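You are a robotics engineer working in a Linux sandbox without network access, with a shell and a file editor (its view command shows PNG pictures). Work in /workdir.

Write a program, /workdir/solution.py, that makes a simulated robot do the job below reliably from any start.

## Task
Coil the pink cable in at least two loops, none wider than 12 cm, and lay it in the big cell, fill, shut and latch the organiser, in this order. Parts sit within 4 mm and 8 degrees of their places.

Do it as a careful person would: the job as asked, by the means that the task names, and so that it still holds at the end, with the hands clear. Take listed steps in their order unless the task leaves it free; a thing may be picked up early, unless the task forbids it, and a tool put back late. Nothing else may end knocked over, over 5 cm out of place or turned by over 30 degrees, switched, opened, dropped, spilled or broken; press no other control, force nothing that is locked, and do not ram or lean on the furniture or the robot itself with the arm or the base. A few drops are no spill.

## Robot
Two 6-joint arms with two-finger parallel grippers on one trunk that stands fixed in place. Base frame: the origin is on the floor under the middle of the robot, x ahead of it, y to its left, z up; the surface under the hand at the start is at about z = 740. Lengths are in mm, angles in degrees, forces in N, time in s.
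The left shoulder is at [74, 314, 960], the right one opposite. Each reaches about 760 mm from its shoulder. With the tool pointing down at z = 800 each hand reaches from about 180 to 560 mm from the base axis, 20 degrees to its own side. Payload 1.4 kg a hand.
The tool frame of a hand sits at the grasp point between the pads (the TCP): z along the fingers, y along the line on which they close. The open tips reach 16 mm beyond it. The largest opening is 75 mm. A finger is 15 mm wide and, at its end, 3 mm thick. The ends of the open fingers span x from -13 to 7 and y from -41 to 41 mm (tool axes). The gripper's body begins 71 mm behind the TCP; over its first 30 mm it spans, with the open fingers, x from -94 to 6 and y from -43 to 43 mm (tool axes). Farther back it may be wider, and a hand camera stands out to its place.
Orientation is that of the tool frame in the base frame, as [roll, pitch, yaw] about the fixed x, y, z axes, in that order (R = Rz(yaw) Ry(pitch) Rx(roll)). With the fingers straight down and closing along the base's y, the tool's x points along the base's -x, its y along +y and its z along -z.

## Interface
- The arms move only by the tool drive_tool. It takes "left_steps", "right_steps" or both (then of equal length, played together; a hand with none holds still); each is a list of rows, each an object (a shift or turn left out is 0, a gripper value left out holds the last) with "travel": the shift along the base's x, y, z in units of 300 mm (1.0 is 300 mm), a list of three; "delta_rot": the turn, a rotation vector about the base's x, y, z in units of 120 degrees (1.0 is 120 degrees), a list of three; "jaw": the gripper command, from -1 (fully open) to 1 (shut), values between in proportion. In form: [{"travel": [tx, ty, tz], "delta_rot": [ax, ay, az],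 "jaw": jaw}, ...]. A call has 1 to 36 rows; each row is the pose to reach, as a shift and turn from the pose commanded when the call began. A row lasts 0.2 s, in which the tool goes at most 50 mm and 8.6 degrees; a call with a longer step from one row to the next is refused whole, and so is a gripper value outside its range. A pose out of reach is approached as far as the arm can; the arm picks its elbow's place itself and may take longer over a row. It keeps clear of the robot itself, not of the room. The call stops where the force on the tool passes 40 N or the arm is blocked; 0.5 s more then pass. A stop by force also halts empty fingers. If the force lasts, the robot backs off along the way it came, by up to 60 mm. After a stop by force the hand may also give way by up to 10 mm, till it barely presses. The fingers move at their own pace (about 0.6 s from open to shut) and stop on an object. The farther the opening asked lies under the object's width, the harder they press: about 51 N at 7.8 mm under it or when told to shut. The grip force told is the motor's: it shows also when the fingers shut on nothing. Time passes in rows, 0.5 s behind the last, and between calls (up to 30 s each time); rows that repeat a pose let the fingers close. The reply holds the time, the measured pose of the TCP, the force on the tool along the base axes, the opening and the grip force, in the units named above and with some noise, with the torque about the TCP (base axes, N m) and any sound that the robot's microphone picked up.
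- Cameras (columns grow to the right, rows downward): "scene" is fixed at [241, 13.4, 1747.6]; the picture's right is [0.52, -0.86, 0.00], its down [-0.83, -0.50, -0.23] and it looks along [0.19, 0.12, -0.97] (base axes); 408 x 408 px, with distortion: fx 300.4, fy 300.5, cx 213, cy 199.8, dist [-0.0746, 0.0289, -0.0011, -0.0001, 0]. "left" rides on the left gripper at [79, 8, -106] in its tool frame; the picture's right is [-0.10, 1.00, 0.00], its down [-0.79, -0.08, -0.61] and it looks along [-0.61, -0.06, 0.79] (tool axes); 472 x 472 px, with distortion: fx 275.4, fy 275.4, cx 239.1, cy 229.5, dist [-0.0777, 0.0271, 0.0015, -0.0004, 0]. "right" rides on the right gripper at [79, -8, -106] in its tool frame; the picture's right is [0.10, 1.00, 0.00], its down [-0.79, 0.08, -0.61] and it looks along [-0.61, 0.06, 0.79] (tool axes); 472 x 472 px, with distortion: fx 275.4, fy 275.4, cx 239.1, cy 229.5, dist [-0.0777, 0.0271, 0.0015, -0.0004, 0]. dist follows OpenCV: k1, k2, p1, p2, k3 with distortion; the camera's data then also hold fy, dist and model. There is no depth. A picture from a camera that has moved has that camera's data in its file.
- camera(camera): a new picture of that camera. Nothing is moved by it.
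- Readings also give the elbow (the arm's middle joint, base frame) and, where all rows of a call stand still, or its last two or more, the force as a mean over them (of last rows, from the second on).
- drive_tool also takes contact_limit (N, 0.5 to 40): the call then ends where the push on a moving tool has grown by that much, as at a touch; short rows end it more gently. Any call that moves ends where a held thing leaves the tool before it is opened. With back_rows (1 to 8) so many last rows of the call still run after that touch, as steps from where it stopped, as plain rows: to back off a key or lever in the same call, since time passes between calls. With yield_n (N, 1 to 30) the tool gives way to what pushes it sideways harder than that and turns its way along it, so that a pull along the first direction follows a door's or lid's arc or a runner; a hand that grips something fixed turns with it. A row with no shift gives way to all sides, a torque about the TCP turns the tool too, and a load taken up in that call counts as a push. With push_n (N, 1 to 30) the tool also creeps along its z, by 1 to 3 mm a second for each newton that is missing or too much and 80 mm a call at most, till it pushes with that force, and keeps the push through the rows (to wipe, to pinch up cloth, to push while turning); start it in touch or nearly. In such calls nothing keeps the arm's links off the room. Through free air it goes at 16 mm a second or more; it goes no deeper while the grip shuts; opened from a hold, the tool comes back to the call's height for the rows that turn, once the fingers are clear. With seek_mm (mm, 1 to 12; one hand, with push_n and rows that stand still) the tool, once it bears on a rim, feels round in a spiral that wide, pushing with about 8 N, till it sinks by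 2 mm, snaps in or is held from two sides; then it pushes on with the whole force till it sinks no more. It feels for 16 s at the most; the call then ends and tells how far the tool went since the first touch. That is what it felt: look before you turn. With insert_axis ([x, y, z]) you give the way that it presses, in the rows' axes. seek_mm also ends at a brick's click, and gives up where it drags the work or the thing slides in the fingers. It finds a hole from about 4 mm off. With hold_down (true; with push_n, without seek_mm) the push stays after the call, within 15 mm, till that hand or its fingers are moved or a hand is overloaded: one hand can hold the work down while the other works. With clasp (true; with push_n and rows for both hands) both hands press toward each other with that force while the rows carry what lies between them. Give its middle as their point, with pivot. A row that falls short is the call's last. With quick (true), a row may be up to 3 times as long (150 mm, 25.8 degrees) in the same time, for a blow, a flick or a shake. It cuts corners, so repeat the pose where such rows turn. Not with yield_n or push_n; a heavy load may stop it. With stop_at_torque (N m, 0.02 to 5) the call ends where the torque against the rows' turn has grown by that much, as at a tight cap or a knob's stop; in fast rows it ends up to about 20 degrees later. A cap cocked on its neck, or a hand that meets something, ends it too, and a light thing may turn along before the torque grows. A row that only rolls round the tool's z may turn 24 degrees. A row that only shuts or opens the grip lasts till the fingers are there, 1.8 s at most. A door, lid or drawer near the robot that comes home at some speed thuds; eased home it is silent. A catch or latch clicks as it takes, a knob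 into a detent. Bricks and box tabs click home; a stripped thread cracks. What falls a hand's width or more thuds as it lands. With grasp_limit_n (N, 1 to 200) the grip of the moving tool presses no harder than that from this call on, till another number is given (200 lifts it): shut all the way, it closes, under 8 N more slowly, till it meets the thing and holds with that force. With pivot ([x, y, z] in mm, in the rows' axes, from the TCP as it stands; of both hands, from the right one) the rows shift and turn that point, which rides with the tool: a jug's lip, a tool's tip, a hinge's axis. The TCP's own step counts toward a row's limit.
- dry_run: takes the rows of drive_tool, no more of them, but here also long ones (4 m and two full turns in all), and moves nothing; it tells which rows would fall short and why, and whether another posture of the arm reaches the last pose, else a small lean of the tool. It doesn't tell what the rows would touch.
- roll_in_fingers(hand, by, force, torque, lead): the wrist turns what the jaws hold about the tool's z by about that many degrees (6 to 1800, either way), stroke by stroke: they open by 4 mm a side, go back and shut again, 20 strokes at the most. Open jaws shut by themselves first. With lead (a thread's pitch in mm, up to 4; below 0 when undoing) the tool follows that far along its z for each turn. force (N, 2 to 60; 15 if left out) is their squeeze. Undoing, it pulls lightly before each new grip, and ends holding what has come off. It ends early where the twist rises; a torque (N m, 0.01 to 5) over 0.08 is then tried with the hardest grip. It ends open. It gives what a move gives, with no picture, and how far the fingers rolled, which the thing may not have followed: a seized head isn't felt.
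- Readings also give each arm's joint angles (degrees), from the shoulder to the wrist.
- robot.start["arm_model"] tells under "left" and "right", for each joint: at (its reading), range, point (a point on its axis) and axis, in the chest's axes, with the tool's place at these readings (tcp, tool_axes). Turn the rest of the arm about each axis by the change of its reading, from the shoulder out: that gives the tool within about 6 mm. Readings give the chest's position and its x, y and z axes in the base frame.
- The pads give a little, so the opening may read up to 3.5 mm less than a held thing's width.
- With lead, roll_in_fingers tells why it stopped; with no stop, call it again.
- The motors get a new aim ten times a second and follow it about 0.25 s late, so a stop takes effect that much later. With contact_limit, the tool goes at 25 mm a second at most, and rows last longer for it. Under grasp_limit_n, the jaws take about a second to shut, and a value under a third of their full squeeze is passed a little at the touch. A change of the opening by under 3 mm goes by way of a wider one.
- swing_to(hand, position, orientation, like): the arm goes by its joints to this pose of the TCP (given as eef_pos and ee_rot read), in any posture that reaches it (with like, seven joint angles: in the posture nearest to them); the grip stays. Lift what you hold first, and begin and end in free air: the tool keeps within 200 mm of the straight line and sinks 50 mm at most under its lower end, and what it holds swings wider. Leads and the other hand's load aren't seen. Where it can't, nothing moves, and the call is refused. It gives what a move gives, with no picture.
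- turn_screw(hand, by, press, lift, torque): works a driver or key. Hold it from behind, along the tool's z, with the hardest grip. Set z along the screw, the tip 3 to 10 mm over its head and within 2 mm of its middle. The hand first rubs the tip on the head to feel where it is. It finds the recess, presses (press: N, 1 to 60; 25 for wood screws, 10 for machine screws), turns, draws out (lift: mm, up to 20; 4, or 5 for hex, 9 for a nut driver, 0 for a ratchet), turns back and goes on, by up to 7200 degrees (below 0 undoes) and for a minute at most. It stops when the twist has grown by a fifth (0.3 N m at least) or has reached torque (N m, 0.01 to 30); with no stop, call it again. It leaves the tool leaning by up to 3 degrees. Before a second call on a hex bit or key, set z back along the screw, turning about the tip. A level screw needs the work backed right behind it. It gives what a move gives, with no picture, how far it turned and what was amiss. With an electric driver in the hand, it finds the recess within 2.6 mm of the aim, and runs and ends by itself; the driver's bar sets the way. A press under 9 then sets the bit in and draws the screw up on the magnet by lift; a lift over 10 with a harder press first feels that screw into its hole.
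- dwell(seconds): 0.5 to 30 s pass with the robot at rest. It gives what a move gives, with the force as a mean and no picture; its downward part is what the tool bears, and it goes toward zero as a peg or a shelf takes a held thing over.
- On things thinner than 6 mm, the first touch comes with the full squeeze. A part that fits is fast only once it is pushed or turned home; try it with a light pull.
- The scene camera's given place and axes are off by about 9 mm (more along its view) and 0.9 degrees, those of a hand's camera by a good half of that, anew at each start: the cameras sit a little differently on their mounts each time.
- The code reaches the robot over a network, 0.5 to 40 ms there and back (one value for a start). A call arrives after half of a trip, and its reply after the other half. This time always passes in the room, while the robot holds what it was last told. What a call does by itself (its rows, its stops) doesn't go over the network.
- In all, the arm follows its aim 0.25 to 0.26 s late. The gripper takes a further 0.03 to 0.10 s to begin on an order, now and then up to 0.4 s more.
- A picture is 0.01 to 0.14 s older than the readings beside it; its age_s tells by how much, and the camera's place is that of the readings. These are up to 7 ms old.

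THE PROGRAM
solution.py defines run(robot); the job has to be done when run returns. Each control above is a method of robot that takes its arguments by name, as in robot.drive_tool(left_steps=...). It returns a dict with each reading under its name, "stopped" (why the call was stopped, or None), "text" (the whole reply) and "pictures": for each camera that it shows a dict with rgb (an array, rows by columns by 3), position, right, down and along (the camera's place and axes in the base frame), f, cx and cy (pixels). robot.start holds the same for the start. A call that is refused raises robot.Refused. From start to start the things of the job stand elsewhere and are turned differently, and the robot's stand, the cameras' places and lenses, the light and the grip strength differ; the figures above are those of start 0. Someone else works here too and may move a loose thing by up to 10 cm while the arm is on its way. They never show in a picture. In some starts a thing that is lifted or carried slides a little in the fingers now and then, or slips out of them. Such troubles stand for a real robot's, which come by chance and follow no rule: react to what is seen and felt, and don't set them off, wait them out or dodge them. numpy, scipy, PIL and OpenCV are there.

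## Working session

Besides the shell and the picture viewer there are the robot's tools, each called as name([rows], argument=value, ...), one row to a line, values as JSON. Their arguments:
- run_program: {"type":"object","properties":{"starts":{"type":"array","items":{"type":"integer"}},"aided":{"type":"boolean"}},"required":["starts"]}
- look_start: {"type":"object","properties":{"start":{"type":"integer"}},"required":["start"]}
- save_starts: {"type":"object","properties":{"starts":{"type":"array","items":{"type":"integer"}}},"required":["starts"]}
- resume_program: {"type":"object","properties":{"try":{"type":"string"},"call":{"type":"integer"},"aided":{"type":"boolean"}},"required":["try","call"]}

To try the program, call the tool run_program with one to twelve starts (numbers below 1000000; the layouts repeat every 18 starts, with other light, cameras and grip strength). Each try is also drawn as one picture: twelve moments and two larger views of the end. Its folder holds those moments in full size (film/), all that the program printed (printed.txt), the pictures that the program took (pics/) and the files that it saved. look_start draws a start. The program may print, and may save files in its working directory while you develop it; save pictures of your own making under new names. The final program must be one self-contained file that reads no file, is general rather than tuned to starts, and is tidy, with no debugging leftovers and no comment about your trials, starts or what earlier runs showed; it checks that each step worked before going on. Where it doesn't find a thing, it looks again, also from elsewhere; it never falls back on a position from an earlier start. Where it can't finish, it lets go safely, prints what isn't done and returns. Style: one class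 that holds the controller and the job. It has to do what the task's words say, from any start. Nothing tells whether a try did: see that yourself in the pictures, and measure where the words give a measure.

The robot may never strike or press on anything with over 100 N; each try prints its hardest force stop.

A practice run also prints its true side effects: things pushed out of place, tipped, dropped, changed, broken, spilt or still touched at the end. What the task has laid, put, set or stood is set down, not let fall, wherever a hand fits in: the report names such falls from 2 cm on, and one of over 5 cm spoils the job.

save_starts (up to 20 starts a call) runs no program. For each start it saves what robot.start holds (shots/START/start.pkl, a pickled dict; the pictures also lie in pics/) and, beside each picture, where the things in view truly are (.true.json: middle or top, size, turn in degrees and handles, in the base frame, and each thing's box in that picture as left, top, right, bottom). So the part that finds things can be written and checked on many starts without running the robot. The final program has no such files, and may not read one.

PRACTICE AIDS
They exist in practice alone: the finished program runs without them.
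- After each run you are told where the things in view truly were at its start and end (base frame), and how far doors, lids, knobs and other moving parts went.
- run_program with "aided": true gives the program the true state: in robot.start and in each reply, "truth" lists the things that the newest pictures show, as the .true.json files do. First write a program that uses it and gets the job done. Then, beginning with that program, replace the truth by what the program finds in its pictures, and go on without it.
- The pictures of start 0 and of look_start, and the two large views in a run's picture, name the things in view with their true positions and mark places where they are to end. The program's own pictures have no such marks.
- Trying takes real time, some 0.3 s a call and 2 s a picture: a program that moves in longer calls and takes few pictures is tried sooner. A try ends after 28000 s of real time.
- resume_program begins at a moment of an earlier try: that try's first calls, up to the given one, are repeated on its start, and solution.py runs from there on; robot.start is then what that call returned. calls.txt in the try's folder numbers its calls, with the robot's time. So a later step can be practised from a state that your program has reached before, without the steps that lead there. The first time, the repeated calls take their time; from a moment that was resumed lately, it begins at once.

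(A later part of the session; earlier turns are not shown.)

```bash
cd /workdir; sed -n 1335,1690p dev/job.py
```

```text
    def bundle_match(self, view, pose, camera, part):
        """How well the white cable's pattern at a pose (x, y, heading of its back, lift) correlates with a view."""
        pixels = self.project(view, self.placed(BUNDLE[part], pose), camera)
        seen = ndi.map_coordinates(view['bright'], pixels.T[::-1], order=1)
        return np.corrcoef(np.exp(seen), BUNDLE_SHADE[part])[0, 1] if seen.min() > 0 else 0.0

    def fit_bundle(self, view, pose, steps=(3, 3, 8, 0), part=slice(None)):
        """Score and pose of the best match of the white cable near a pose."""
        camera, pose = self.camera(view), np.array(pose, float)
        best = self.bundle_match(view, pose, camera, part)
        for scale in (1, 1, 1, 0.5, 0.5, 0.5, 0.25, 0.25, 0.12, 0.12, 0.06):
            for step, sign in product(np.diag(steps)[np.nonzero(steps)], (scale, -scale)):
                score = self.bundle_match(view, pose + sign * step, camera, part)
                if score > best:
                    best, pose = score, pose + sign * step
        return best, pose

    def spot_bundle(self, view, centre, half):
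        """Score and pose of the loose white cable in a view, searched this far round a place."""
        centre = np.asarray(centre, float)[:2]
        top = self.overhead(view, np.exp(view['bright']), centre, half + 30, 755.0, cell=2.0)
        places = centre + 2.0 * np.stack(np.mgrid[:len(top) - 30, :len(top) - 30], -1) - 2 * (half // 2)
        back, left = self.local(places)
        weight = np.where(self.off_box(places) > 0, 1, 0.8) * (ndi.minimum_filter(top, 25)[15:-15, 15:-15] > 0)
        weight[np.hypot(back + SMALL_CELL[1], left - SMALL_CELL[0]) < 25] = 0       # the cable that is packed already
        pattern = np.full((65, 65), 0.3, np.float32)
        pattern[tuple(np.int32(BUNDLE[:, 1::-1] + 32).clip(0, 64).T)] = BUNDLE_SHADE
        best = (0.0, np.r_[centre, 0, 0])
        for yaw in range(0, 360, 12):
            turned = ndi.rotate(ndi.gaussian_filter(pattern, 1.0), yaw, reshape=False, order=1, cval=0.3)[2:-2:2, 2:-2:2]
            score = cv2.matchTemplate(top, turned, cv2.TM_CCOEFF_NORMED) * weight
            if score.max() > best[0]:
                best = score.max(), np.r_[places.reshape(-1, 2)[score.argmax()], yaw, 0]
        score, pose = self.fit_bundle(view, best[1])
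        return score - 0.1 * (self.off_box(pose) == 0 and self.local(pose)[0] > HINGE), pose

    def find_bundle(self, last):
        """Pose of the loose white cable from a close view, looking first where it was last; or None."""
        places = [self.box[:2] + place for place in ([50, 270], [160, 230], [0, 350], [150, 360], [0, 150], [100, 0])]
        for place in last + places:
            view = self.look('left', place[:2], yaw=0.6 * self.radial('left', place), lean=5, height=930)
            score, pose = self.spot_bundle(view, place, 230) if view else (0, None)
            for aside in (0, 40) if score > 0.4 else ():
                radial = self.radial('left', pose)
                view = self.look('left', pose[:2] + 20 * heading(radial), yaw=radial + aside, height=845)
                score, found = self.spot_bundle(view, pose, 110) if view else (0, None)
                self.note('bundle', round(score, 2), found)
                if score > 0.5:
                    return found
        return None

    def bundle_grip(self, pose, flip, lean, roll=0.0):
        """Pose of the left hand on the wide plug of the white cable."""
        rot, point = facing(pose[2] - 90 + flip, lean, roll), self.placed(WHITE_PLUG, pose)
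        return self.resting('left', point, rot, 14, point[2]), rot

    def can_grip(self, pose, *stance):
        pos, rot = self.bundle_grip(pose, *stance)
        return all(self.reachable('left', pos + [0, 0, up], rot) for up in (-5, 60))

    def bundle_place(self):
        return np.r_[self.placed(SMALL_CELL)[:2], self.box[2], 2.0]

    def bundle_plan(self, pose):
        """A stance to pick the white cable up in, and where it goes: into its cell, or first to a handier place."""
        stances = [(flip, lean) for lean in (8, 0, 18, -10, 28) for flip in (0, 180)]
        for stance in stances:
            if self.can_grip(pose, *stance) and self.can_grip(self.bundle_place(), *stance):
                return (*stance, 0), self.bundle_place()
        spot = np.array([330.0, self.placed([215, 0, 0])[1]])
        for roll, stance, aside in product((0, 10, -10, 20, -20, 30, -30), stances, (0, 30, -30, 60, -60, 85, -85)):
            handy = np.r_[spot, self.radial('left', spot) + 90 + aside, 0]
            if self.can_grip(pose, *stance, roll) and self.can_grip(handy, *stance) and self.can_grip(handy, 0, 8):
                return (*stance, roll), handy
        raise self.Failed('the white cable is out of reach')

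    def take_bundle(self, pose, stance):
        """Pinch the white cable by its wide plug, after a look from right above; gives the hand's height over it."""
        pos, rot = self.bundle_grip(pose, *stance)
        self.approach('left', pos, rot, jaw=75)
        self.move('left', pos + [0, 0, 40], rot, step=20, hold=1)
        view = self.picture('left')
        if self.off_box(pose) == 0:
            (back, left), swing = self.local(pose), pose[2] - self.box[2]
            score = self.relocate(view, 24, 6)
            seen = np.r_[self.placed([left, back, 0])[:2], self.box[2] + swing, 0]
        else:
            score, seen = self.fit_bundle(view, pose)
        self.note('close', score, seen - pose)
        if score < 0.5:
            return None
        seen[3] = pose[3]
        pos, rot = self.bundle_grip(seen, *stance)
        width = self.pinch('left', self.placed(WHITE_PLUG, seen), rot, 24, WHITE_PLUG[2] + seen[3], firmly=False, gently=seen[3] > 0)
        self.note('white', np.round(stance), width, self.pose('left')[0] - pos)
        return self.pose('left')[0][2] - pos[2] if 11 < width < 17 else None

    def held_miss(self, stance, over):
        """Shift and turn that bring the held white cable over its cell, from the holes in its plug and the cell's rim."""
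        view = self.picture('left')
        self.relocate(view, 24, 6)
        pos, rot = self.pose('left')
        pose = np.r_[0, 0, bearing(rot[:2, 1]) + stance[0], -over]
        pose += np.insert(pos - self.bundle_grip(np.r_[pose[:3], 0], *stance[:2])[0], 2, 0)
        holes = self.placed(HOLES, pose)
        top = self.overhead(view, view['bright'], holes, (7, 10), holes[2], pose[2], 0.5)
        across, along = np.mgrid[-8:9, -5:6] / 2
        pair = cv2.matchTemplate(top, np.float32(-np.exp(-((np.abs(across) - 2.7) ** 2 + along ** 2) / 2.5)), cv2.TM_CCOEFF_NORMED)
        back, left = (np.array(np.unravel_index(pair.argmax(), pair.shape)) - (np.array(pair.shape) - 1) / 2) / 2
        self.note('holes', round(pair.max(), 2), left, back)
        if pair.max() > 0.42:
            pose[:2] = self.placed([left, back, 0], pose)[:2]
        miss = self.bundle_place() - pose
        return miss[:2], wrap(miss[2])

    def set_bundle(self, goal, stance, over):
        """Carry the white cable to a place and lower it there, into the organiser by sight; False if it is lost."""
        def shift(miss, swing, height):
            now, (sent, rot) = self.pose('left')[0], self.target['left']
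            self.move('left', sent + [*miss, pos[2] + over + height - now[2]], turn('z', swing) @ rot, step=6, hold=1)
            return self.pose('left')[0] - [*(now[:2] + miss), pos[2] + over + height]

        self.rise('left', self.pose('left')[0][2] + 45)
        pos, rot = self.bundle_grip(goal, *stance[:2])
        self.move('left', pos + [0, 0, 48], rot, step=25, angle=6)
        if self.opening('left') < 11:
            return False
        self.move('left', pos + [0, 0, 40], step=15, hold=1)
        if self.off_box(goal) > 0:
            shift([0, 0], 0, -3)
            return self.opening('left') > 11
        for aside in (0, 3, -3):
            miss, swing = self.held_miss(stance, over)
            rest = shift(miss + aside * heading(self.box[2]), swing, 33)
            rest = shift(-rest[:2], 0, 26)
            rest = shift(-rest[:2], 0, 8)
            self.note('down', aside, miss, round(swing, 1), rest)
            if rest[2] < 12 or aside < 0 or self.opening('left') < 11:
                break
            self.move('left', self.target['left'][0] + [0, 0, 38], step=15, hold=1)
        for height in (2, -2) if rest[2] < 12 else ():
            miss, swing = self.held_miss(stance, over)
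            self.note('centre', miss, round(swing, 1), shift(np.clip(miss, -4, 4), np.clip(swing, -4, 4), height))
        return self.opening('left') > 11

    def packed_bundle(self):
        """Pose of the white cable in its cell, with whether it sits right; None if it is not there."""
        view = self.view_box('left', SMALL_CELL, 855)
        lift = [0, 0, 0, 2 + self.lift]
        score, pose = self.fit_bundle(view, self.spot_bundle(view, self.bundle_place(), 30)[1] + lift, (1, 1, 3, 0))
        clear, rear = self.fit_bundle(view, np.r_[self.placed(SMALL_CELL * [1, -1, 1])[:2], self.box[2], 0] + lift, (1, 1, 3, 0))
        pose[3] = 2.0
        miss = self.bundle_place() - pose
        self.note('packed', round(score, 2), round(clear, 2), np.array(self.local(pose)), round(wrap(miss[2]), 1), round(miss[3], 1), np.array(self.local(rear)))
        if score < 0.45:
            return None, False
        return pose, score > 0.85 * clear and np.linalg.norm(miss[:2]) < 3.2 and abs(wrap(miss[2]) - 1.5) < 5

    def fill(self):
        """Set the loose white cable in the empty small cell, the same way round as the other one."""
        self.park('right')
        pose, last = None, []
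        for attempt in range(7):
            pose = self.find_bundle(last) if pose is None else pose
            if pose is None:
                continue
            stance, goal = self.bundle_plan(pose)
            over = self.take_bundle(pose, stance)
            carried = over is not None and self.set_bundle(goal, stance, over)
            self.grip('left', 23, hold=1)
            self.move('left', self.target['left'][0] + [0, 0, 70], step=20)
            last, boxed, pose = [goal if carried else self.tip('left')], self.off_box(goal if carried else pose) == 0, None
            if boxed:
                pose, right = self.packed_bundle()
                self.spy('packed')
                if right:
                    return
        raise self.Failed('the white cable does not sit in its cell')

    # ---------------------------------------------------------------- the lid and the latches

    def view_box(self, hand, point=(33, 0, 0), height=890):
        """Look at a point of the organiser and take the organiser's pose anew; gives the view."""
        for aside, more in ((0, 0), (30, 0), (-30, 40), (0, 80)):
            place = self.placed(point)[:2]
            view = self.look(hand, place, yaw=self.radial(hand, place) + SIDE[hand] * aside, height=height + more)
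            if view and self.relocate(view):
                return view
        raise self.Failed('the organiser was not found again')

    def wall_grip(self, radius, lean, angle=LID_OPEN, box=None):
        """Pose of the left hand as it pinches the lid's left wall, with the lid at this angle."""
        box = self.box if box is None else box
        rot = facing(box[2], lean + LID_OPEN - angle)
        return self.placed([134.5, *lid_point(radius, 1, angle)], box) - rot @ PAD, rot

    def wall_stance(self, angles, boxes):
        """Radius and lean with which the left hand can hold the lid at these angles and places, or None."""
        for lean, radius in product((5, 15, 25, -8), (90, 70, 105)):
            if all(self.reachable('left', *self.wall_grip(radius, lean, angle, box), 6) for angle, box in product(angles, boxes)):
                return radius, lean
        return None

    def take_lid(self, radius, lean):
        """Pinch the left wall of the open lid; False if the fingers do not find it."""
        pos, rot = self.wall_grip(radius, lean)
        self.approach('left', pos, rot, jaw=24)
        if 0.4 < self.pinch('left', pos + rot @ PAD, rot, 24, lid_point(radius, 6)[1], firmly=False, gently=True) < 4:
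            return True
        self.note('no wall', self.opening('left'))
        self.let_go('left')
        return False

    def prop(self, hand, angles, depths, outside):
        """Poses in which the shut fingers, coming from their side, touch the lid's edge on its outside or inside."""
        sideways = np.r_[heading(self.box[2] + 90), 0]
        for roll, lean in sorted(product((50, 40, 60), (0, 12, -12, 24, -24, 36, -36)), key=lambda pair: abs(pair[0] - 50) + abs(pair[1])):
            rot, poses = facing(self.box[2], lean, -SIDE[hand] * roll), []
            for angle, depth in zip(angles, depths):
                normal = np.r_[heading(self.box[2]) * np.sin(np.radians(angle)), np.cos(np.radians(angle))] * (1 if outside else -1)
                edge = self.placed([33.3 + SIDE[hand] * 100, *lid_point(100, 8 * outside, angle)])
                section = np.array([[x, y, 0] for x in (7, -9 - depth) for y in (-5, 5)]) @ rot.T
                section -= np.outer(section @ sideways, rot[:, 2]) / (rot[:, 2] @ sideways)
                poses.append((edge + (depth - TIP) * rot[:, 2] - (section @ normal).min() * normal, rot))
            if all(self.reachable(hand, *pose) for pose in poses):
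                return poses
        return None

    def lid_plan(self):
        """How the left hand raises the lid, the right one pushes it over and the left one lowers it."""
        return (self.wall_stance((LID_OPEN, 160, 132), [self.box]), self.prop('right', (148, 134, 118, 103, 88, 76, 66), [30] * 7, True),
                self.prop('left', (62, 48, 35, 24, 15), (30, 30, 26, 18, 10), False))

    def latch_pose(self, hand, back, height):
        """Pose with the near fingertip at a point before a latch, and the far one over the lid."""
        rot = turn(np.r_[heading(self.box[2] + 90), 0], -14.5) @ facing(self.box[2] - 90 * SIDE[hand])
        return self.placed([LATCHES[hand], back, height]) - TIP * rot[:, 2] + SIDE[hand] * 36 * rot[:, 1], rot

    def handy(self, box):
        """Whether the hands could fill, shut and latch the organiser if it stood there."""
        now, self.box = self.box, box
        good = (all(self.reachable(hand, *self.latch_pose(hand, -80, height)) for hand, height in product(HANDS, (750, 790)))
                and self.can_grip(self.bundle_place() - [8, 0, 0, 0], 0, 8) and None not in self.lid_plan())
        self.box = now
        return good

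    def make_room(self):
        """Slide the organiser by its lid, if the hands cannot work on it where it stands, and no farther than they need."""
        for attempt in range(3):
            self.park('left')
            middle = self.placed([33, 0, 0])[:2]
            for shift, swing in sorted(product(range(-40, 81, 8), range(-30, 31, 5)), key=lambda pair: np.hypot(pair[0], 1.8 * pair[1])):
                goal = np.r_[middle + [shift, 0] - 33 * heading(self.box[2] + swing + 90), self.box[2] + swing]
                if abs(goal[2]) <= abs(self.box[2]) + 5 and self.handy(goal):
                    break
            else:
                raise self.Failed('the organiser stands out of reach')
            self.note('room', shift, swing)
            if shift == swing == 0:
                return
            goal += (goal - self.box) * 0.1
            stance = self.wall_stance([LID_OPEN], [self.box, goal])
            if stance and self.take_lid(*stance):
                self.drive('left', *[self.wall_grip(*stance, 185, box) for box in np.linspace(self.box, goal, 3)], step=10, angle=3)
                self.move('left', *self.wall_grip(*stance, box=goal), hold=1)
                self.let_go('left')
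                self.box = goal
            self.view_box('left')
        self.park('left')

    def lid_angle(self, view):
        """The angle at which the lid's lines fit a view best."""
        def support(angle):
            found = self.edges(view, self.box, lid_lines(angle)[[1, 4, 5, 6, 7]], 2.5)
            return np.sum(np.abs(self.edge_terms(view, self.box, found)[0]) < 1.2)
        angles = [0, 3, 6, 10, 15, 22, *range(72, 110, 3), 182, 185, LID_OPEN]
        self.note('lid', [(angle, support(angle)) for angle in sorted(angles, key=support)[-3:]])
        return max(angles, key=support)

    def swing_lid(self, upright):
        """Raise the lid with the left hand, push it over with the right one, and ease it down with the left."""
        self.park('left')
        stance, push, catch = self.lid_plan()
        if stance is None or push is None:
            raise self.Failed('the lid is out of reach')
        if not upright:
            if not self.take_lid(*stance):
                return
            self.drive('left', *[self.wall_grip(*stance, angle) for angle in np.linspace(180, 132, 6)], step=15, angle=5)
            self.view_box('right', (-25, -15, 0), 900)
            push = self.lid_plan()[1] or push
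            self.move('right', self.target['right'][0] + [0, -100, 20])
        right = np.r_[heading(self.box[2] - 90), 0]
        self.move('right', push[0][0] + 80 * right + [0, 0, 60], push[0][1], jaw=0)
        self.drive('right', (push[0][0] + 50 * right, push[0][1]), *push[:2], step=15)
        if not upright:
            self.grip('left', 24, hold=1)
            pos, rot = self.target['left']
            self.move('left', pos - 25 * rot[:, 2], step=10)
            self.move('left', pos - 50 * rot[:, 2] - 70 * right + [0, 0, 30], jaw=0)
        catch = self.lid_plan()[2] or catch
        if catch:
            self.move('left', catch[0][0] - 60 * right, catch[0][1], jaw=0)
            self.move('left', *catch[0], step=20)
        self.drive('right', *push[2:], step=12)
        self.move('right', push[-1][0] + 70 * right + [0, 0, 50])
        if catch:
            self.drive('left', *catch[1:], step=12)
            self.move('left', catch[-1][0] - 35 * right + [0, 0, 2], step=8)
        self.park('right')

    def shut(self):
        """Shut the lid."""
        for attempt in range(4):
            self.rise('left', 900)
            view = self.view_box('left', height=930)
            angle = self.lid_angle(view)
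            if angle < 30:
                return
            if angle > 150:
                self.make_room()
            self.swing_lid(angle < 150)
        raise self.Failed('the lid is not shut')

    def latch(self, hand):
        """Fold a latch down with the near finger, press the lid with the far one, and squeeze till it clicks."""
        self.park(OTHER[hand])
        for press in (9, 13, 16):
            self.view_box(hand)
            self.move(hand, *self.latch_pose(hand, -73, 830), jaw=72)
            self.move(hand, *self.latch_pose(hand, -73, 787), step=15)
            lag = np.clip(self.pose(hand)[0] - self.target[hand][0], -8, 8)
            self.move(hand, self.latch_pose(hand, -72, 760)[0] - lag, step=5, hold=1)
            clicks = self.clicks
            self.spy('down')
            self.move(hand, self.latch_pose(hand, -72, 758 - press)[0] - lag, step=5)
            self.note('pressed', self.pose(hand)[0] - self.latch_pose(hand, -72, 758)[0])
            for width, force in ((67, 7), (63, 7), (59, 200), (52, 200)):
                self.grip(hand, width, hold=3, grasp_limit_n=force)
                if self.clicks > clicks:
                    break
            self.spy((width, force))
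            home = self.clicks > clicks
            self.move(hand, self.target[hand][0] + [0, 0, press + 4], step=5, grasp_limit_n=200)
            self.move(hand, self.target[hand][0] + [0, 0, 60], step=20, jaw=75)
            if home:
                return
        raise self.Failed(f'the {hand} latch did not click')
```

```bash
cd /workdir; cat dev/m6.py; cat v6/log1.txt; cat dev/t_f.py dev/hook.py dev/mk.sh
```

```text
"""Whole-lay model in the base frame (cell centre at the origin), rolling pinches."""
import sys,time,pickle,os; sys.path.insert(0,'/workdir/dev')
import numpy as np, mujoco, cv2
from scipy.spatial.transform import Rotation as Rot
from scipy.spatial.distance import pdist
from multiprocessing import Pool
from rod import S1,S13,resample,draw
import job as J
H=J.heading; DT=.004; SEG=18.
def memory(k):
    P=resample((S1,S13)[k],89); a=np.unwrap(np.arctan2(*np.diff(P,axis=0).T[::-1])); return np.r_[0,np.cumsum(np.diff(a))]   # heading along the cable, wide -> small
class M:
    """chain of bodies 0..N-1 from the wide end to the small end; root = anchor segment. a,b: segments on either side (plug included)."""
    def __init__(s,g,la,lb,boxyaw):
        s.na=na=int(round(la/SEG)); s.nb=nb=int(round(lb/SEG)); l=s.l=SEG/1000
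        Lgb=98*g.uniform(.92,1.08); gj=g.uniform(.7,1.1); mu=g.uniform(.5,.8); mub=g.uniform(.4,.8); s.ky=g.uniform(.9,1.1)/50*SEG
        rho=.02; k=rho*9.81*(Lgb/1000)**3/l; dmp=k*.02; arm=max(k*DT*DT,2e-8)
        def Jn(i): return ''.join(f'<joint name="{ax}{i}" axis="{v}" stiffness="{k*q}" damping="{dmp*q}" armature="{arm}"/>' for ax,v,q in (('z','0 0 1',1),('y','0 1 0',1),('x','1 0 0',gj)))
        cap=lambda a,b:f'<geom type="capsule" fromto="{a} 0 0 {b} 0 0" size="0.0019" mass="{rho*l}"/>'
        def half(n,sg,name):
            if not n: return ''
            pl,w,h,ms=(.028,.0055,.003,.07) if sg>0 else (.038,.0075,.004,.15)
            x=''.join(f'<body name="{name}{i}" pos="{sg*(l if i else l/2)} 0 0">{Jn(name+str(i))}'+(cap(0,sg*l) if i<n else f'<geom type="box" pos="{sg*pl/2} 0 0" size="{pl/2} {w} {h}" mass="{ms*rho}"/>') for i in range(n+1))
            return x+'</body>'*(n+1)
        w=lambda x,y,sx,sy,z=.0135,sz=.0135: f'<geom type="box" pos="{x} {y} {z}" size="{sx} {sy} {sz}" friction="{mub}" priority="2" contype="1" conaffinity="0"/>'
        B=f'<body euler="0 0 {boxyaw}">'+w(0,.0335,.064,.1015,-.003,.005)+w(.063,.0335,.001,.1015)+w(-.063,.0335,.001,.1015)+w(0,-.067,.064,.001)+w(0,.067,.064,.001)+w(0,.134,.064,.001)+w(0,.1,.001,.033)+w(.031,.1,.028,.028,.012,.01)+\
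          f'<geom type="box" pos="0.131 .0335 .0165" euler="0 8.4 0" size=".065 .1015 .002" friction="{mub}" priority="2" contype="1" conaffinity="0"/></body>'
        d0,d1=10**g.uniform(-3.3,-1.5),10**g.uniform(-4,-2.6)
        Hn=''.join(f'<body name="h{h}" mocap="true" pos="0 0 2"><body name="r{h}"><joint name="roll{h}" axis="1 0 0" damping="{(d0,d1,d1)[h]}" armature="1e-5"/><inertial pos="0 0 0" mass=".001" diaginertia="1e-7 1e-7 1e-7"/></body></body>'
            +''.join(f'<body name="f{h}{j}" mocap="true" pos="0 {j} 3"><geom type="mesh" mesh="fin" friction="0.8" priority="3" contype="{2<<h}" conaffinity="0"/></body>' for j in (0,1)) for h in (0,1))
        E='<weld name="w0" body1="r0" body2="m" active="false" solref="0.008 1" solimp="0.999 0.9999 0.001" torquescale="0.5"/><weld name="w1" body1="r1" body2="m" active="false" solref="0.008 1" solimp="0.999 0.9999 0.001" torquescale="0.5"/>'
        xml=f'''<mujoco><option timestep="{DT}" integrator="implicitfast" cone="elliptic" impratio="10" tolerance="1e-6" iterations="15" jacobian="sparse"/>
<asset><mesh name="fin" scale=".001 .001 .001" vertex="-7 -1.5 0 -7 1.5 0 8 -1.5 0 8 1.5 0 -7 -2 87 -7 2 87 70 -2 87 70 2 87"/></asset><default><geom conaffinity="7" friction="{mu}" solref="0.008 1" solimp="0.97 0.995 0.001"/></default>
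<worldbody><geom type="plane" size="2 2 .1" priority="1" contype="1" conaffinity="0"/>{B}<body name="m"><freejoint/>{cap(-l/2,l/2)}{half(na,-1,'a')}{half(nb,1,'b')}</body>{Hn}</worldbody><equality>{E}</equality></mujoco>'''
        s.m=m=mujoco.MjModel.from_xml_string(xml); s.d=mujoco.MjData(m); s.boxyaw=boxyaw
        s.bid={sg:np.array([m.body(f'{c}{i}').id for i in range(n+1)] if n else [],int) for sg,c,n in ((-1,'a',na),(1,'b',nb))}
        s.q={sg:np.array([m.joint(f'z{c}{i}').qposadr[0] for i in range(n+1)] if n else [],int) for sg,c,n in ((-1,'a',na),(1,'b',nb))}
        s.qz=np.r_[s.q[-1],s.q[1]]; s.root=m.body('m').id; s.st=[None,None]; s.flip=[0,0]; s.log=[]
    def line(s,sg):
        b=s.bid[sg]
        if not len(b): return np.zeros((0,3))
        X=s.d.xpos[b]; return 1000*np.vstack([X,X[-1]+sg*s.d.xmat[b[-1]].reshape(3,3)[:,0]*(.028 if sg>0 else .038)])
    def pts(s): return np.vstack([s.line(-1)[::-1],s.line(1)])
    def natural(s,g,sg,kinks,size=80):
        """rest angles in the coil's sense, from the anchor out"""
        n=len(s.q[sg]); hd=memory(g.integers(2)); hd=hd if sg>0 else -hd[::-1]
        at=885-SEG*np.arange(n,-1,-1)+SEG/2; mem=np.clip(np.diff(np.interp(at,np.linspace(0,885,len(hd)),hd)),-s.ky,s.ky)+g.normal(0,.04,n)
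        mem[-5:]=np.radians([-5,-8,-12,-18,-8])*g.uniform(.5,1.5); out=g.normal(0,.04,n); mem[0]+=np.radians(g.uniform(10,30) if sg>0 else g.uniform(30,60))
        for d in kinks:
            j=n-1-int(round((d+g.normal(0,4))/SEG)); a=np.radians(size+g.normal(0,10)); r=np.radians(g.normal(0,15)); mem[j]=a*np.cos(r); out[j]=a*np.sin(r)
        s.m.qpos_spring[s.q[sg]]=sg*mem; s.m.qpos_spring[s.q[sg]+1]=out; return mem
    def shape(s,sg,ang,rise=0.): 
        q=s.q[sg]; s.d.qpos[q]=sg*ang; s.d.qpos[q+1]=0; s.d.qpos[q+2]=0; s.d.qpos[q[0]+1]=-sg*rise
    def plastic(s):
        q,r=s.d.qpos,s.m.qpos_spring; z=s.qz; dz,dy=q[z]-r[z],q[z+1]-r[z+1]; f=np.maximum(0,1-s.ky/(np.hypot(dz,dy)+1e-9)); r[z]+=f*dz; r[z+1]+=f*dy
    def frames(s,h,S):
        R=Rot.from_rotvec(np.radians(np.c_[-S[:,5],S[:,4],0*S[:,0]]))*Rot.from_euler('z',S[:,3:4],degrees=True); F=R*Rot.from_euler('z',s.flip[h],degrees=True)
        P=np.stack([S[:,:3],S[:,:3]+F.apply([0,4.2,-3]),S[:,:3]+F.apply([0,-4.2,-3])],1)/1000; q,f=R.as_quat()[:,[3,0,1,2]],F.as_quat()[:,[3,0,1,2]]
        return P,np.stack([q,f,f],1)
    def take(s,h,body,c,yaw,flip):
        s.flip[h]=flip; s.st[h]=np.r_[c,yaw,0,0]; P,Q=s.frames(h,s.st[h][None]); s.d.mocap_pos[3*h:3*h+3]=P[0]; s.d.mocap_quat[3*h:3*h+3]=Q[0]; s.d.qpos[s.m.joint(f'roll{h}').qposadr[0]]=0
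        R=J.turn('z',yaw); Rb=s.d.xmat[body].reshape(3,3); m=s.m; m.eq_obj2id[h]=body; order=list(s.bid[-1][::-1])+[s.root]+list(s.bid[1]); j=order.index(body)
        for k,b in enumerate(order): q=m.body_geomadr[b]; m.geom_conaffinity[q]=m.body_conaffinity[b]=m.geom_conaffinity[q]&~(2<<h) if abs(k-j)<2 else m.geom_conaffinity[q]|(2<<h)
        m.eq_data[h,:3]=Rb.T@(c/1000-s.d.xpos[body]); m.eq_data[h,3:6]=0; m.eq_data[h,6:10]=Rot.from_matrix(R.T@Rb).as_quat()[[3,0,1,2]]; s.d.eq_active[h]=1
    def release(s,h): s.d.eq_active[h]=0; s.d.mocap_pos[3*h+1:3*h+3,2]=3; s.st[h]=None
    def to(s,T,*tg):
        n=max(1,int(round(T/DT/2))); u=np.arange(1,n+1)[:,None]/n; A=[]
        for h,st in tg: A.append((slice(3*h,3*h+3),*s.frames(h,s.st[h]+(np.array(st,float)-s.st[h])*u))); s.st[h]=np.array(st,float)
        m,d=s.m,s.d
        for k in range(n):
            for sl,P,Q in A: d.mocap_pos[sl]=P[k]; d.mocap_quat[sl]=Q[k]
            mujoco.mj_step(m,d,2)
            if k%4==0: s.plastic()
    def snap(s,t=''): s.log.append((t,s.pts(),[None if h is None else h[:3].copy() for h in s.st]))
LR=Rot.from_rotvec(np.radians(np.c_[-J.LEANS[:,1],J.LEANS[:,0],0*J.LEANS[:,0]])).as_matrix()
def lean_for(p,yaw,left,cx,wish):
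    """least lean of the right hand that clears the platform and the left hand"""
    R=LR@J.facing(yaw); pos=p+[cx,0,740]-R@J.PAD; O=pos[:,None]+J.OUTLINE@R.transpose(0,2,1)
    g1=np.hypot(np.maximum(O[...,0]-143,0),np.maximum(np.abs(O[...,2]-827)-25,0)).min(1)-34
    Bl=pos[:,None]+J.BALLS[:,:3]@R.transpose(0,2,1); g2=(np.linalg.norm(Bl[:,:,None]-(left+[cx,0,740]),axis=3)-J.BALLS[:,3:]-J.BALLS[:,3]).min((1,2))
    bad=np.maximum(8-g1,0)+np.maximum(20-g2,0); k=np.argmin(np.linalg.norm(J.LEANS-wish,axis=1)+bad*20); return J.LEANS[k]*1.,bad[k]
def left_balls(yaw,r,z):
    rot=J.turn(np.r_[H(yaw),0],-42)@J.facing(yaw,-12); return np.r_[r*H(yaw+90),z]-rot@J.PAD+J.BALLS[:,:3]@rot.T
def astate(yaw,r,z,ea): return np.r_[np.r_[r*H(yaw+90),z]+ea[:3],yaw+180+ea[3],40*H(yaw+90)+12*H(yaw)*0]
NW=6
LEN={1:455,-1:400}
def unpack(x): return x[0],x[1:5],x[5:].reshape(-1,4)
def preturn(s,g,sg,mem,i,yaw,turned=250):
    """the half as a plain arc in the air, ready to be gripped at segment i"""
    ang=mem.copy(); ang[:i+1]+=(np.radians(turned-40)-ang[:i+1].sum())/(i+1); s.shape(sg,ang,.12); mujoco.mj_forward(s.m,s.d)
    L=s.line(sg); c=(L[i]+L[i+1])/2; y=J.bearing(L[i+1]-L[i]); ref=yaw+90+90*sg+sg*(turned-40); y=ref+J.wrap(y-ref)
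    s.take(1,s.bid[sg][i],c,y,180*(sg>0)); return y
def lay(s,g,sg,x,i,ea,log):
    yaw,A,W=unpack(x); eh=np.r_[g.normal(0,3,2),g.normal(0,1.5)]; dy=g.normal(0,4); cx=g.uniform(305,370) if not hasattr(s,'cx') else s.cx; base=yaw+90+90*sg; Rz=J.turn('z',yaw)[:2,:2]; pen=0; wish=np.array([0,-15.])+g.normal(0,4,2)
    lim=(708 if sg>0 else -427)+g.normal(0,7); lb=left_balls(yaw,*A[:2]); lean=wish; S=[]
    for w in W[::-1]:
        hd=sg*min(sg*(base+sg*w[3]+dy),sg*lim); p=np.r_[Rz@[w[0]*sg,w[1]],w[2]]; lean,bad=lean_for(p,hd+180*(sg>0),lb,cx,.7*lean+.3*wish); pen+=.1*bad+.02*max(0,np.hypot(*lean)-34); S.append(np.r_[p+eh,hd,lean])
    for j,st in enumerate(S[::-1]):
        s.to(.75 if j==0 else .45,(1,st),*([(0,astate(yaw,*A[:2],ea))] if j==0 else []))
        if j==0: s.to(.3)
        if log: s.snap(j)
    s.to(.15,(0,astate(yaw,*A[2:],ea))); s.release(1); s.to(.4); return pen
def outside(s,P):
    Q=P[:,:2]@J.turn('z',s.boxyaw)[:2,:2]; return np.maximum(np.abs(Q)-[60,64],0).max(1),(np.abs(Q)-[52,56]).max(1)>0
def run(x,seed,sg,des,log=False):
    kinks,grip=des[:2]; g=np.random.default_rng(seed); L=(des[2] if len(des)>2 else LEN[sg])+g.uniform(-18,18); s=M(g,L*(sg<0),L*(sg>0),g.uniform(-25,25)); yaw,A,W=unpack(x)
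    mem=s.natural(g,sg,kinks); ea=np.r_[g.normal(0,2.5,2),g.normal(0,1.5),g.normal(0,4)]; a0=astate(yaw,A[0],60,ea)
    s.d.qpos[:3]=a0[:3]/1000; s.d.qpos[3:7]=[np.cos(np.radians(a0[3]/2)),0,0,np.sin(np.radians(a0[3]/2))]; n=len(mem)-1; i=n-int(round((grip+g.normal(0,4))/SEG+.5)) if grip else n
    preturn(s,g,sg,mem,i,yaw); s.take(0,s.root,a0[:3],a0[3],180); s.st[0][4:]=0
    pen=lay(s,g,sg,x,i,ea,log)
    if log: s.snap('free')
    s.to(.2,(0,astate(yaw,56,9,ea))); s.to(.25); P=s.line(sg)
    if not np.isfinite(P).all(): return 30,[],None
    out,edge=outside(s,P[2:]); z=P[2:,2]; e=np.diff(P[:-1],axis=0); a=np.unwrap(np.arctan2(e[:,1],e[:,0])); turn=sg*(a[-1]-a[0])/2/np.pi
    C=P[:,:2]-4*H(yaw+90); r=np.linalg.norm(C,axis=1); b=np.unwrap(np.arctan2(C[:,1],C[:,0])); wind=sg*(b[-1]-b[0])/2/np.pi; wd=pdist(P[:-1,:2]).max(); need=1.3*L/430
    c=min(7,np.sqrt(out.max())+.1*out.mean()+3*(out.max()>2))+.15*np.clip((z*edge).max()-17,0,12)+.08*np.clip(z[2:].max()-22,0,30)+min(5,4*max(0,need-.15-turn)+5*max(0,need-wind))
    c+=.1*np.clip(r[2:-1].max()-48,0,30)+.1*np.clip(wd-100,0,40)+.03*np.clip(r[-1]-55,0,30)+pen
    if log: s.snap('o%d r%d w%d t%.1f'%(out.max(),r[2:-1].max(),wd,turn))
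    return c,[(t,P,Hh,s.boxyaw) for t,P,Hh in s.log],(out.max(),r[2:-1].max(),wd,turn,(z*edge).max(),pen)
def limits(x,sg):
    yaw,A,W=unpack(x); p=max(0,A[0]-56)+max(0,30-A[2])+.3*max(0,abs(yaw-18)-27)
    for r,z in (A[:2],A[2:]): p+=max(0,30-(z+(65-r)*1.11-9))+max(0,9-z)
    for w in W:
        p+=max(0,w[2]-250)*.2+max(0,np.hypot(w[0],w[1])-130)*.2+max(0,-w[0]*sg-np.interp(w[2],(50,110),(45,70)))*.3+max(0,w[0]*sg-90)*.3+max(0,(9 if np.hypot(w[0],w[1])<46 else 40)-w[2])*.5
        p+=.1*max(0,w[3]-(sg*((708 if sg>0 else -427)-(yaw+90+90*sg))))
    p+=max(0,W[-1,2]-14)*.5+max(0,np.hypot(*W[-1,:2])-44)*.5+.1*max(0,260-W[0,3])
    return p*.3
def ev(a): return run(*a)[0]
def cma(x,sgm,sg,des,gens,pool,lam=16,ns=4,name='o'):
    n=len(x); mu=lam//2; w=np.log(mu+.5)-np.log(np.arange(1,mu+1)); w/=w.sum(); me=1/(w**2).sum()
    C=np.eye(n); pc=np.zeros(n); cc=4/(n+4); c1=2/((n+1.3)**2+me)*3; cm=3*2*(me-2+1/me)/((n+2)**2+me); g=np.random.default_rng(); sig=1; hist=[]
    for it in range(gens):
        B=np.linalg.cholesky(C); Z=g.standard_normal((lam//2,n))@B.T; Z=np.vstack([Z,-Z]); X=x+sig*Z*sgm; seeds=g.integers(10**6,size=ns)
        f=np.array(pool.map(ev,[(c,int(k),sg,des) for c in X for k in seeds],chunksize=ns)).reshape(lam,ns).mean(1); F=f+[limits(c,sg) for c in X]
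        o=np.argsort(F)[:mu]; d=w@Z[o]; x=x+sig*d*sgm; pc=(1-cc)*pc+np.sqrt(cc*(2-cc)*me)*d
        C=(1-c1-cm)*C+c1*np.outer(pc,pc)+cm*(Z[o].T*w)@Z[o]; sig*=.975; hist.append(round(np.median(f),1)); pickle.dump(x,open(f'/workdir/v6/{name}.pkl','wb'))
    print(name,'median',*hist[::3],flush=True); return x
def report(x,sg,des,pool,name,N=40,rows=5):
    R=pool.starmap(run,[(x,k,sg,des,k<rows) for k in range(N)]); T=np.array([r[2] for r in R if r[2] is not None])
    print(name,'cost %.2f in %d/%d low %d | r'%(np.mean([r[0] for r in R]),np.sum(T[:,0]<2),N,np.sum((T[:,0]<2)&(T[:,4]<25))),np.percentile(T[:,1],[10,50,90]).round(),'w',np.percentile(T[:,2],[10,50,90]).round(),'turn',np.percentile(T[:,3],[10,50,90]).round(2),'pen %.1f lim %.1f'%(T[:,5].mean(),limits(x,sg)))
    print('   ',np.round(x[:5]).astype(int).tolist(),np.round(x[5:]).reshape(-1,4).astype(int).tolist(),flush=True)
    im=np.vstack([draw([l[:3] for l in r[1]],box=np.array([0,0,r[1][0][3]]),span=240,size=130,cols=len(r[1])) for r in R[:rows]]); cv2.imwrite(f'/workdir/v6/{name}.png',im); return im
DES=dict(c=((45,130),80),k=((40,105),72),g=((40,105,170),72),h=((40,105,170),137),p=((45,115,185),14),q=((45,130),14),u=((40,100,160,220),130),w=((40,100,160,220),70),z=((45,115,185),0))
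X0={1:np.r_[8,52,30,41,18,np.ravel([(-18,-41,224,301),(71,-49,177,412),(33,-26,96,445),(-37,-21,96,493),(-21,-15,32,507),(-35,-17,10,500)])]*1.,
    -1:np.r_[24,54,30,45,20,np.ravel([(-16,-70,228,263),(45,-58,179,346),(33,-33,94,390),(-25,5,105,446),(-35,10,38,448),(-42,10,10,443)])]*1.}
SG=np.r_[8,3,3,4,3,np.tile([16,16,16,22],5),10,8,2,15.]
if __name__=='__main__':
    gens=int(sys.argv[1]); ims=[]
    with Pool(2) as pool:
        for name in sys.argv[2].split(','):
            sg=1 if name[0]=='B' else -1; des=DES[name[1]]; f=f'/workdir/v6/{name}.pkl'; f0=f'/workdir/v6/{name[0]}{os.environ.get("FROM","?")}.pkl'
            x=pickle.load(open(f,'rb')) if os.path.exists(f) else pickle.load(open(f0,'rb')) if os.path.exists(f0) else X0[sg]
            if gens: x=cma(x,SG*float(os.environ.get('S',1)),sg,des,gens,pool,name=name)
            ims.append(report(x,sg,des,pool,name))
    cv2.imwrite('/workdir/v/a.png',np.hstack(ims[:2]))
Bg median 10.8 10.5 8.9 7.4
Bg cost 5.92 in 33/40 low 32 | r [61. 66. 81.] w [107. 115. 128.] turn [1.35 1.38 1.43] pen 0.0 lim 0.0
    [-8, 51, 24, 37, 19] [[-42, -56, 204, 279], [90, -47, 156, 359], [58, -11, 69, 450], [-39, 1, 89, 499], [-34, 10, 46, 494], [-24, -5, 13, 477]]

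def test(s, robot):
    s.survey()
    s.keep('cal')
    s.make_room()
    s.coil()
    s.keep('coiled')
    s.fill(); s.shut()
    s.latch('left'); s.latch('right')
    s.park('right'); s.show(s.view_box('left'), s.placed([33, 0, 0])[:2], 130, height=770); s.park('left'); s.note('DONE')


import pickle, traceback, os
VARIANT = int(os.getcwd().split('start')[-1]) if 'start' in os.getcwd() else 0
class Debug(Job):
    def note(self, *words):
        print(round(self.reply['t'], 1), *words, file=open('log.txt', 'a'))

    def keep(self, name='state', **more):
        pickle.dump(dict(error=self.error, box=self.box, level=self.level, ends=self.ends, kinks=self.kinks, start={k: v for k, v in self.robot.start.items() if k != 'pictures'}, **more), open(name + '.pkl', 'wb'))
        self.note(name.upper(), more)

    def save(self, view, name):
        self.show(view, self.box[:2], 110, height=RIM + 3 + self.lift)
        cv2.imwrite(name + '.png', np.uint8(np.clip(1.3 * self.overhead(view, view['rgb'][..., ::-1].copy(), self.box[:2], 85, 748 + self.lift, self.box[2], 0.5), 0, 255))[::-1, ::-1])

    def plot(self, top, cells):
        im = cv2.cvtColor(np.uint8(np.clip(np.nan_to_num(top, nan=.3), 0, 1) * 255), cv2.COLOR_GRAY2BGR)
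        for k, c in enumerate(cells[::4]): cv2.circle(im, (int(c[1]), int(c[0])), 9 if k == 26 else 2, (0, 0, 255), -1)
        for a, b in LINES[[0, 1, 2, 3, 4, 10, 11, 12, 13]]: cv2.line(im, *(tuple(np.int32(self.placed(p)[:2] - MAP_CENTRE + MAP_HALF)[::-1].tolist()) for p in (a, b)), (0, 160, 0), 2)
        c = int(np.clip(self.box[1] - 120 - MAP_CENTRE[1] + MAP_HALF[1], 310, 610)); im = np.vstack([im, np.zeros((59, im.shape[1], 3), np.uint8)])[:, c - 310:c + 310]
        self.tile(im[::-1, ::-1].copy())

    def snap(self, tag='', half=260):
        shot = self.robot.camera(camera='scene')['pictures']['scene']
        view = dict(focal=np.array([shot['f'], shot['fy']]), middle=np.array([shot['cx'], shot['cy']]), dist=np.array(shot['dist'], float))
        cam = np.array(shot['position'], float), np.array([shot['right'], shot['down'], shot['along']], float).T
        g = np.linspace(half, -half, 240); P = np.dstack([*np.meshgrid(self.box[0] + g, self.box[1] - 90 + g, indexing='ij'), np.full((240, 240), 750)])
        px = self.project(view, P, cam).astype(np.float32); im = cv2.remap(np.asarray(shot['rgb'], np.float32), px[..., 0], px[..., 1], cv2.INTER_CUBIC)
        im = np.uint8(np.clip(im[..., ::-1] * 110 / im.mean(), 0, 255)).copy(); cv2.putText(im, tag, (3, 14), 0, .5, (0, 255, 255), 1); self.tile(im)

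    def spy(self, tag):
        truth = self.robot.camera(camera='scene').get('truth') or []
        box = [t for t in truth if t['name'] == 'guest cable organiser']; rel = []
        for t in truth if box else ():
            if 'white' in t['name']:
                d = np.array(t['centre']) - box[0]['centre']; rel.append(np.array([d[:2] @ heading(box[0]['yaw'] + 90), d[:2] @ heading(box[0]['yaw'] + 180) + 33.4, t['centre'][2] - 752, wrap(t['yaw'] - box[0]['yaw'])]))
        self.note('spy', tag, *[t.get('now') if 'now' in t else np.r_[t['centre'], t['yaw']] for t in sorted(truth, key=lambda t: t['name']) if 'organiser' in t['name'] and abs(t.get('now', 0) - 88) > .3], *sorted(rel, key=lambda r: r[0]))

    def raw(self, hand, box=(90, 390)):
        v = self.picture(hand); a, b = box; im = cv2.resize(np.uint8(np.clip(v['rgb'][a - 40:b - 40, a:b, ::-1] * 1.4, 0, 255)), (240, 240), interpolation=cv2.INTER_AREA)
        self.tile(im)

    def tile(self, im):
        self.tiles = getattr(self, 'tiles', []) + [cv2.resize(im, (160, 160), interpolation=cv2.INTER_AREA)]
        tiles = self.tiles + [np.zeros_like(self.tiles[0])] * (-len(self.tiles) % 12)
        cv2.imwrite('tiles.png', np.vstack([np.hstack(tiles[k:k + 12]) for k in range(0, len(tiles), 12)]))

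    def show(self, view, centre, half, strand=(), cell=None, yaw=0, width=0, height=TABLE + 3):
        im = np.uint8(np.clip(self.overhead(view, view['rgb'][..., ::-1].copy(), centre, half, height) * 1.3, 0, 255))
        for p in strand[9::10]: cv2.circle(im, (int(p[1]), int(p[0])), 3, (255, 255, 0), -1)
        for sg in (-1, 1) if cell is not None else ():
            a, b = (cell + sg * (width + 3) / 2 * heading(yaw + 90) + k * heading(yaw) for k in (-6, 6))
            cv2.line(im, (int(a[1]), int(a[0])), (int(b[1]), int(b[0])), (0, 255, 0), 2)
        self.tile(im[::-1, ::-1].copy())


def run(robot):
    np.set_printoptions(precision=1, suppress=True, linewidth=200, legacy='1.25')
    if 'RESUME' in globals():
        now = robot.start; robot.start = pickle.load(open(f'/workdir/runs/{RESUME}/cal.pkl', 'rb'))['start']; s = Debug(robot)
        s.__dict__.update(pickle.load(open(f'/workdir/runs/{RESUME}/{globals().get("STATE", "state")}.pkl', 'rb'))); s.reply = {**s.reply, **now}
        [s.resume(h) for h in HANDS]
    else: s = Debug(robot)
    try: test(s, robot)
    except Exception: s.note(traceback.format_exc()[-900:]); print('EXC')
Debug.heard = lambda s: [s.note('SOUND', l[-90:]) for l in s.reply['text'].split('\n') if any(w in l for w in ('click', 'thud', 'crack'))]
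cd /workdir; cat dev/job.py dev/$1.py dev/hook.py > solution.py; python -m py_compile solution.py
```

```bash
cd /workdir; python - <<'E'
import cv2,glob,numpy as np
rows=[]
for d in sorted(glob.glob('runs/069_start*')):
    im=cv2.imread(d+'/tiles.png'); t=im[:160,:480].copy(); cv2.putText(t,d.split('start')[1],(3,14),0,.5,(0,255,255),1); rows.append(t)
cv2.imwrite('v/b.png',np.vstack([np.hstack(rows[k:k+3]) for k in range(0,12,3)]))
E
cat v6/log1.txt
```

```text
Bg median 10.8 10.5 8.9 7.4
Bg cost 5.92 in 33/40 low 32 | r [61. 66. 81.] w [107. 115. 128.] turn [1.35 1.38 1.43] pen 0.0 lim 0.0
    [-8, 51, 24, 37, 19] [[-42, -56, 204, 279], [90, -47, 156, 359], [58, -11, 69, 450], [-39, 1, 89, 499], [-34, 10, 46, 494], [-24, -5, 13, 477]]
```

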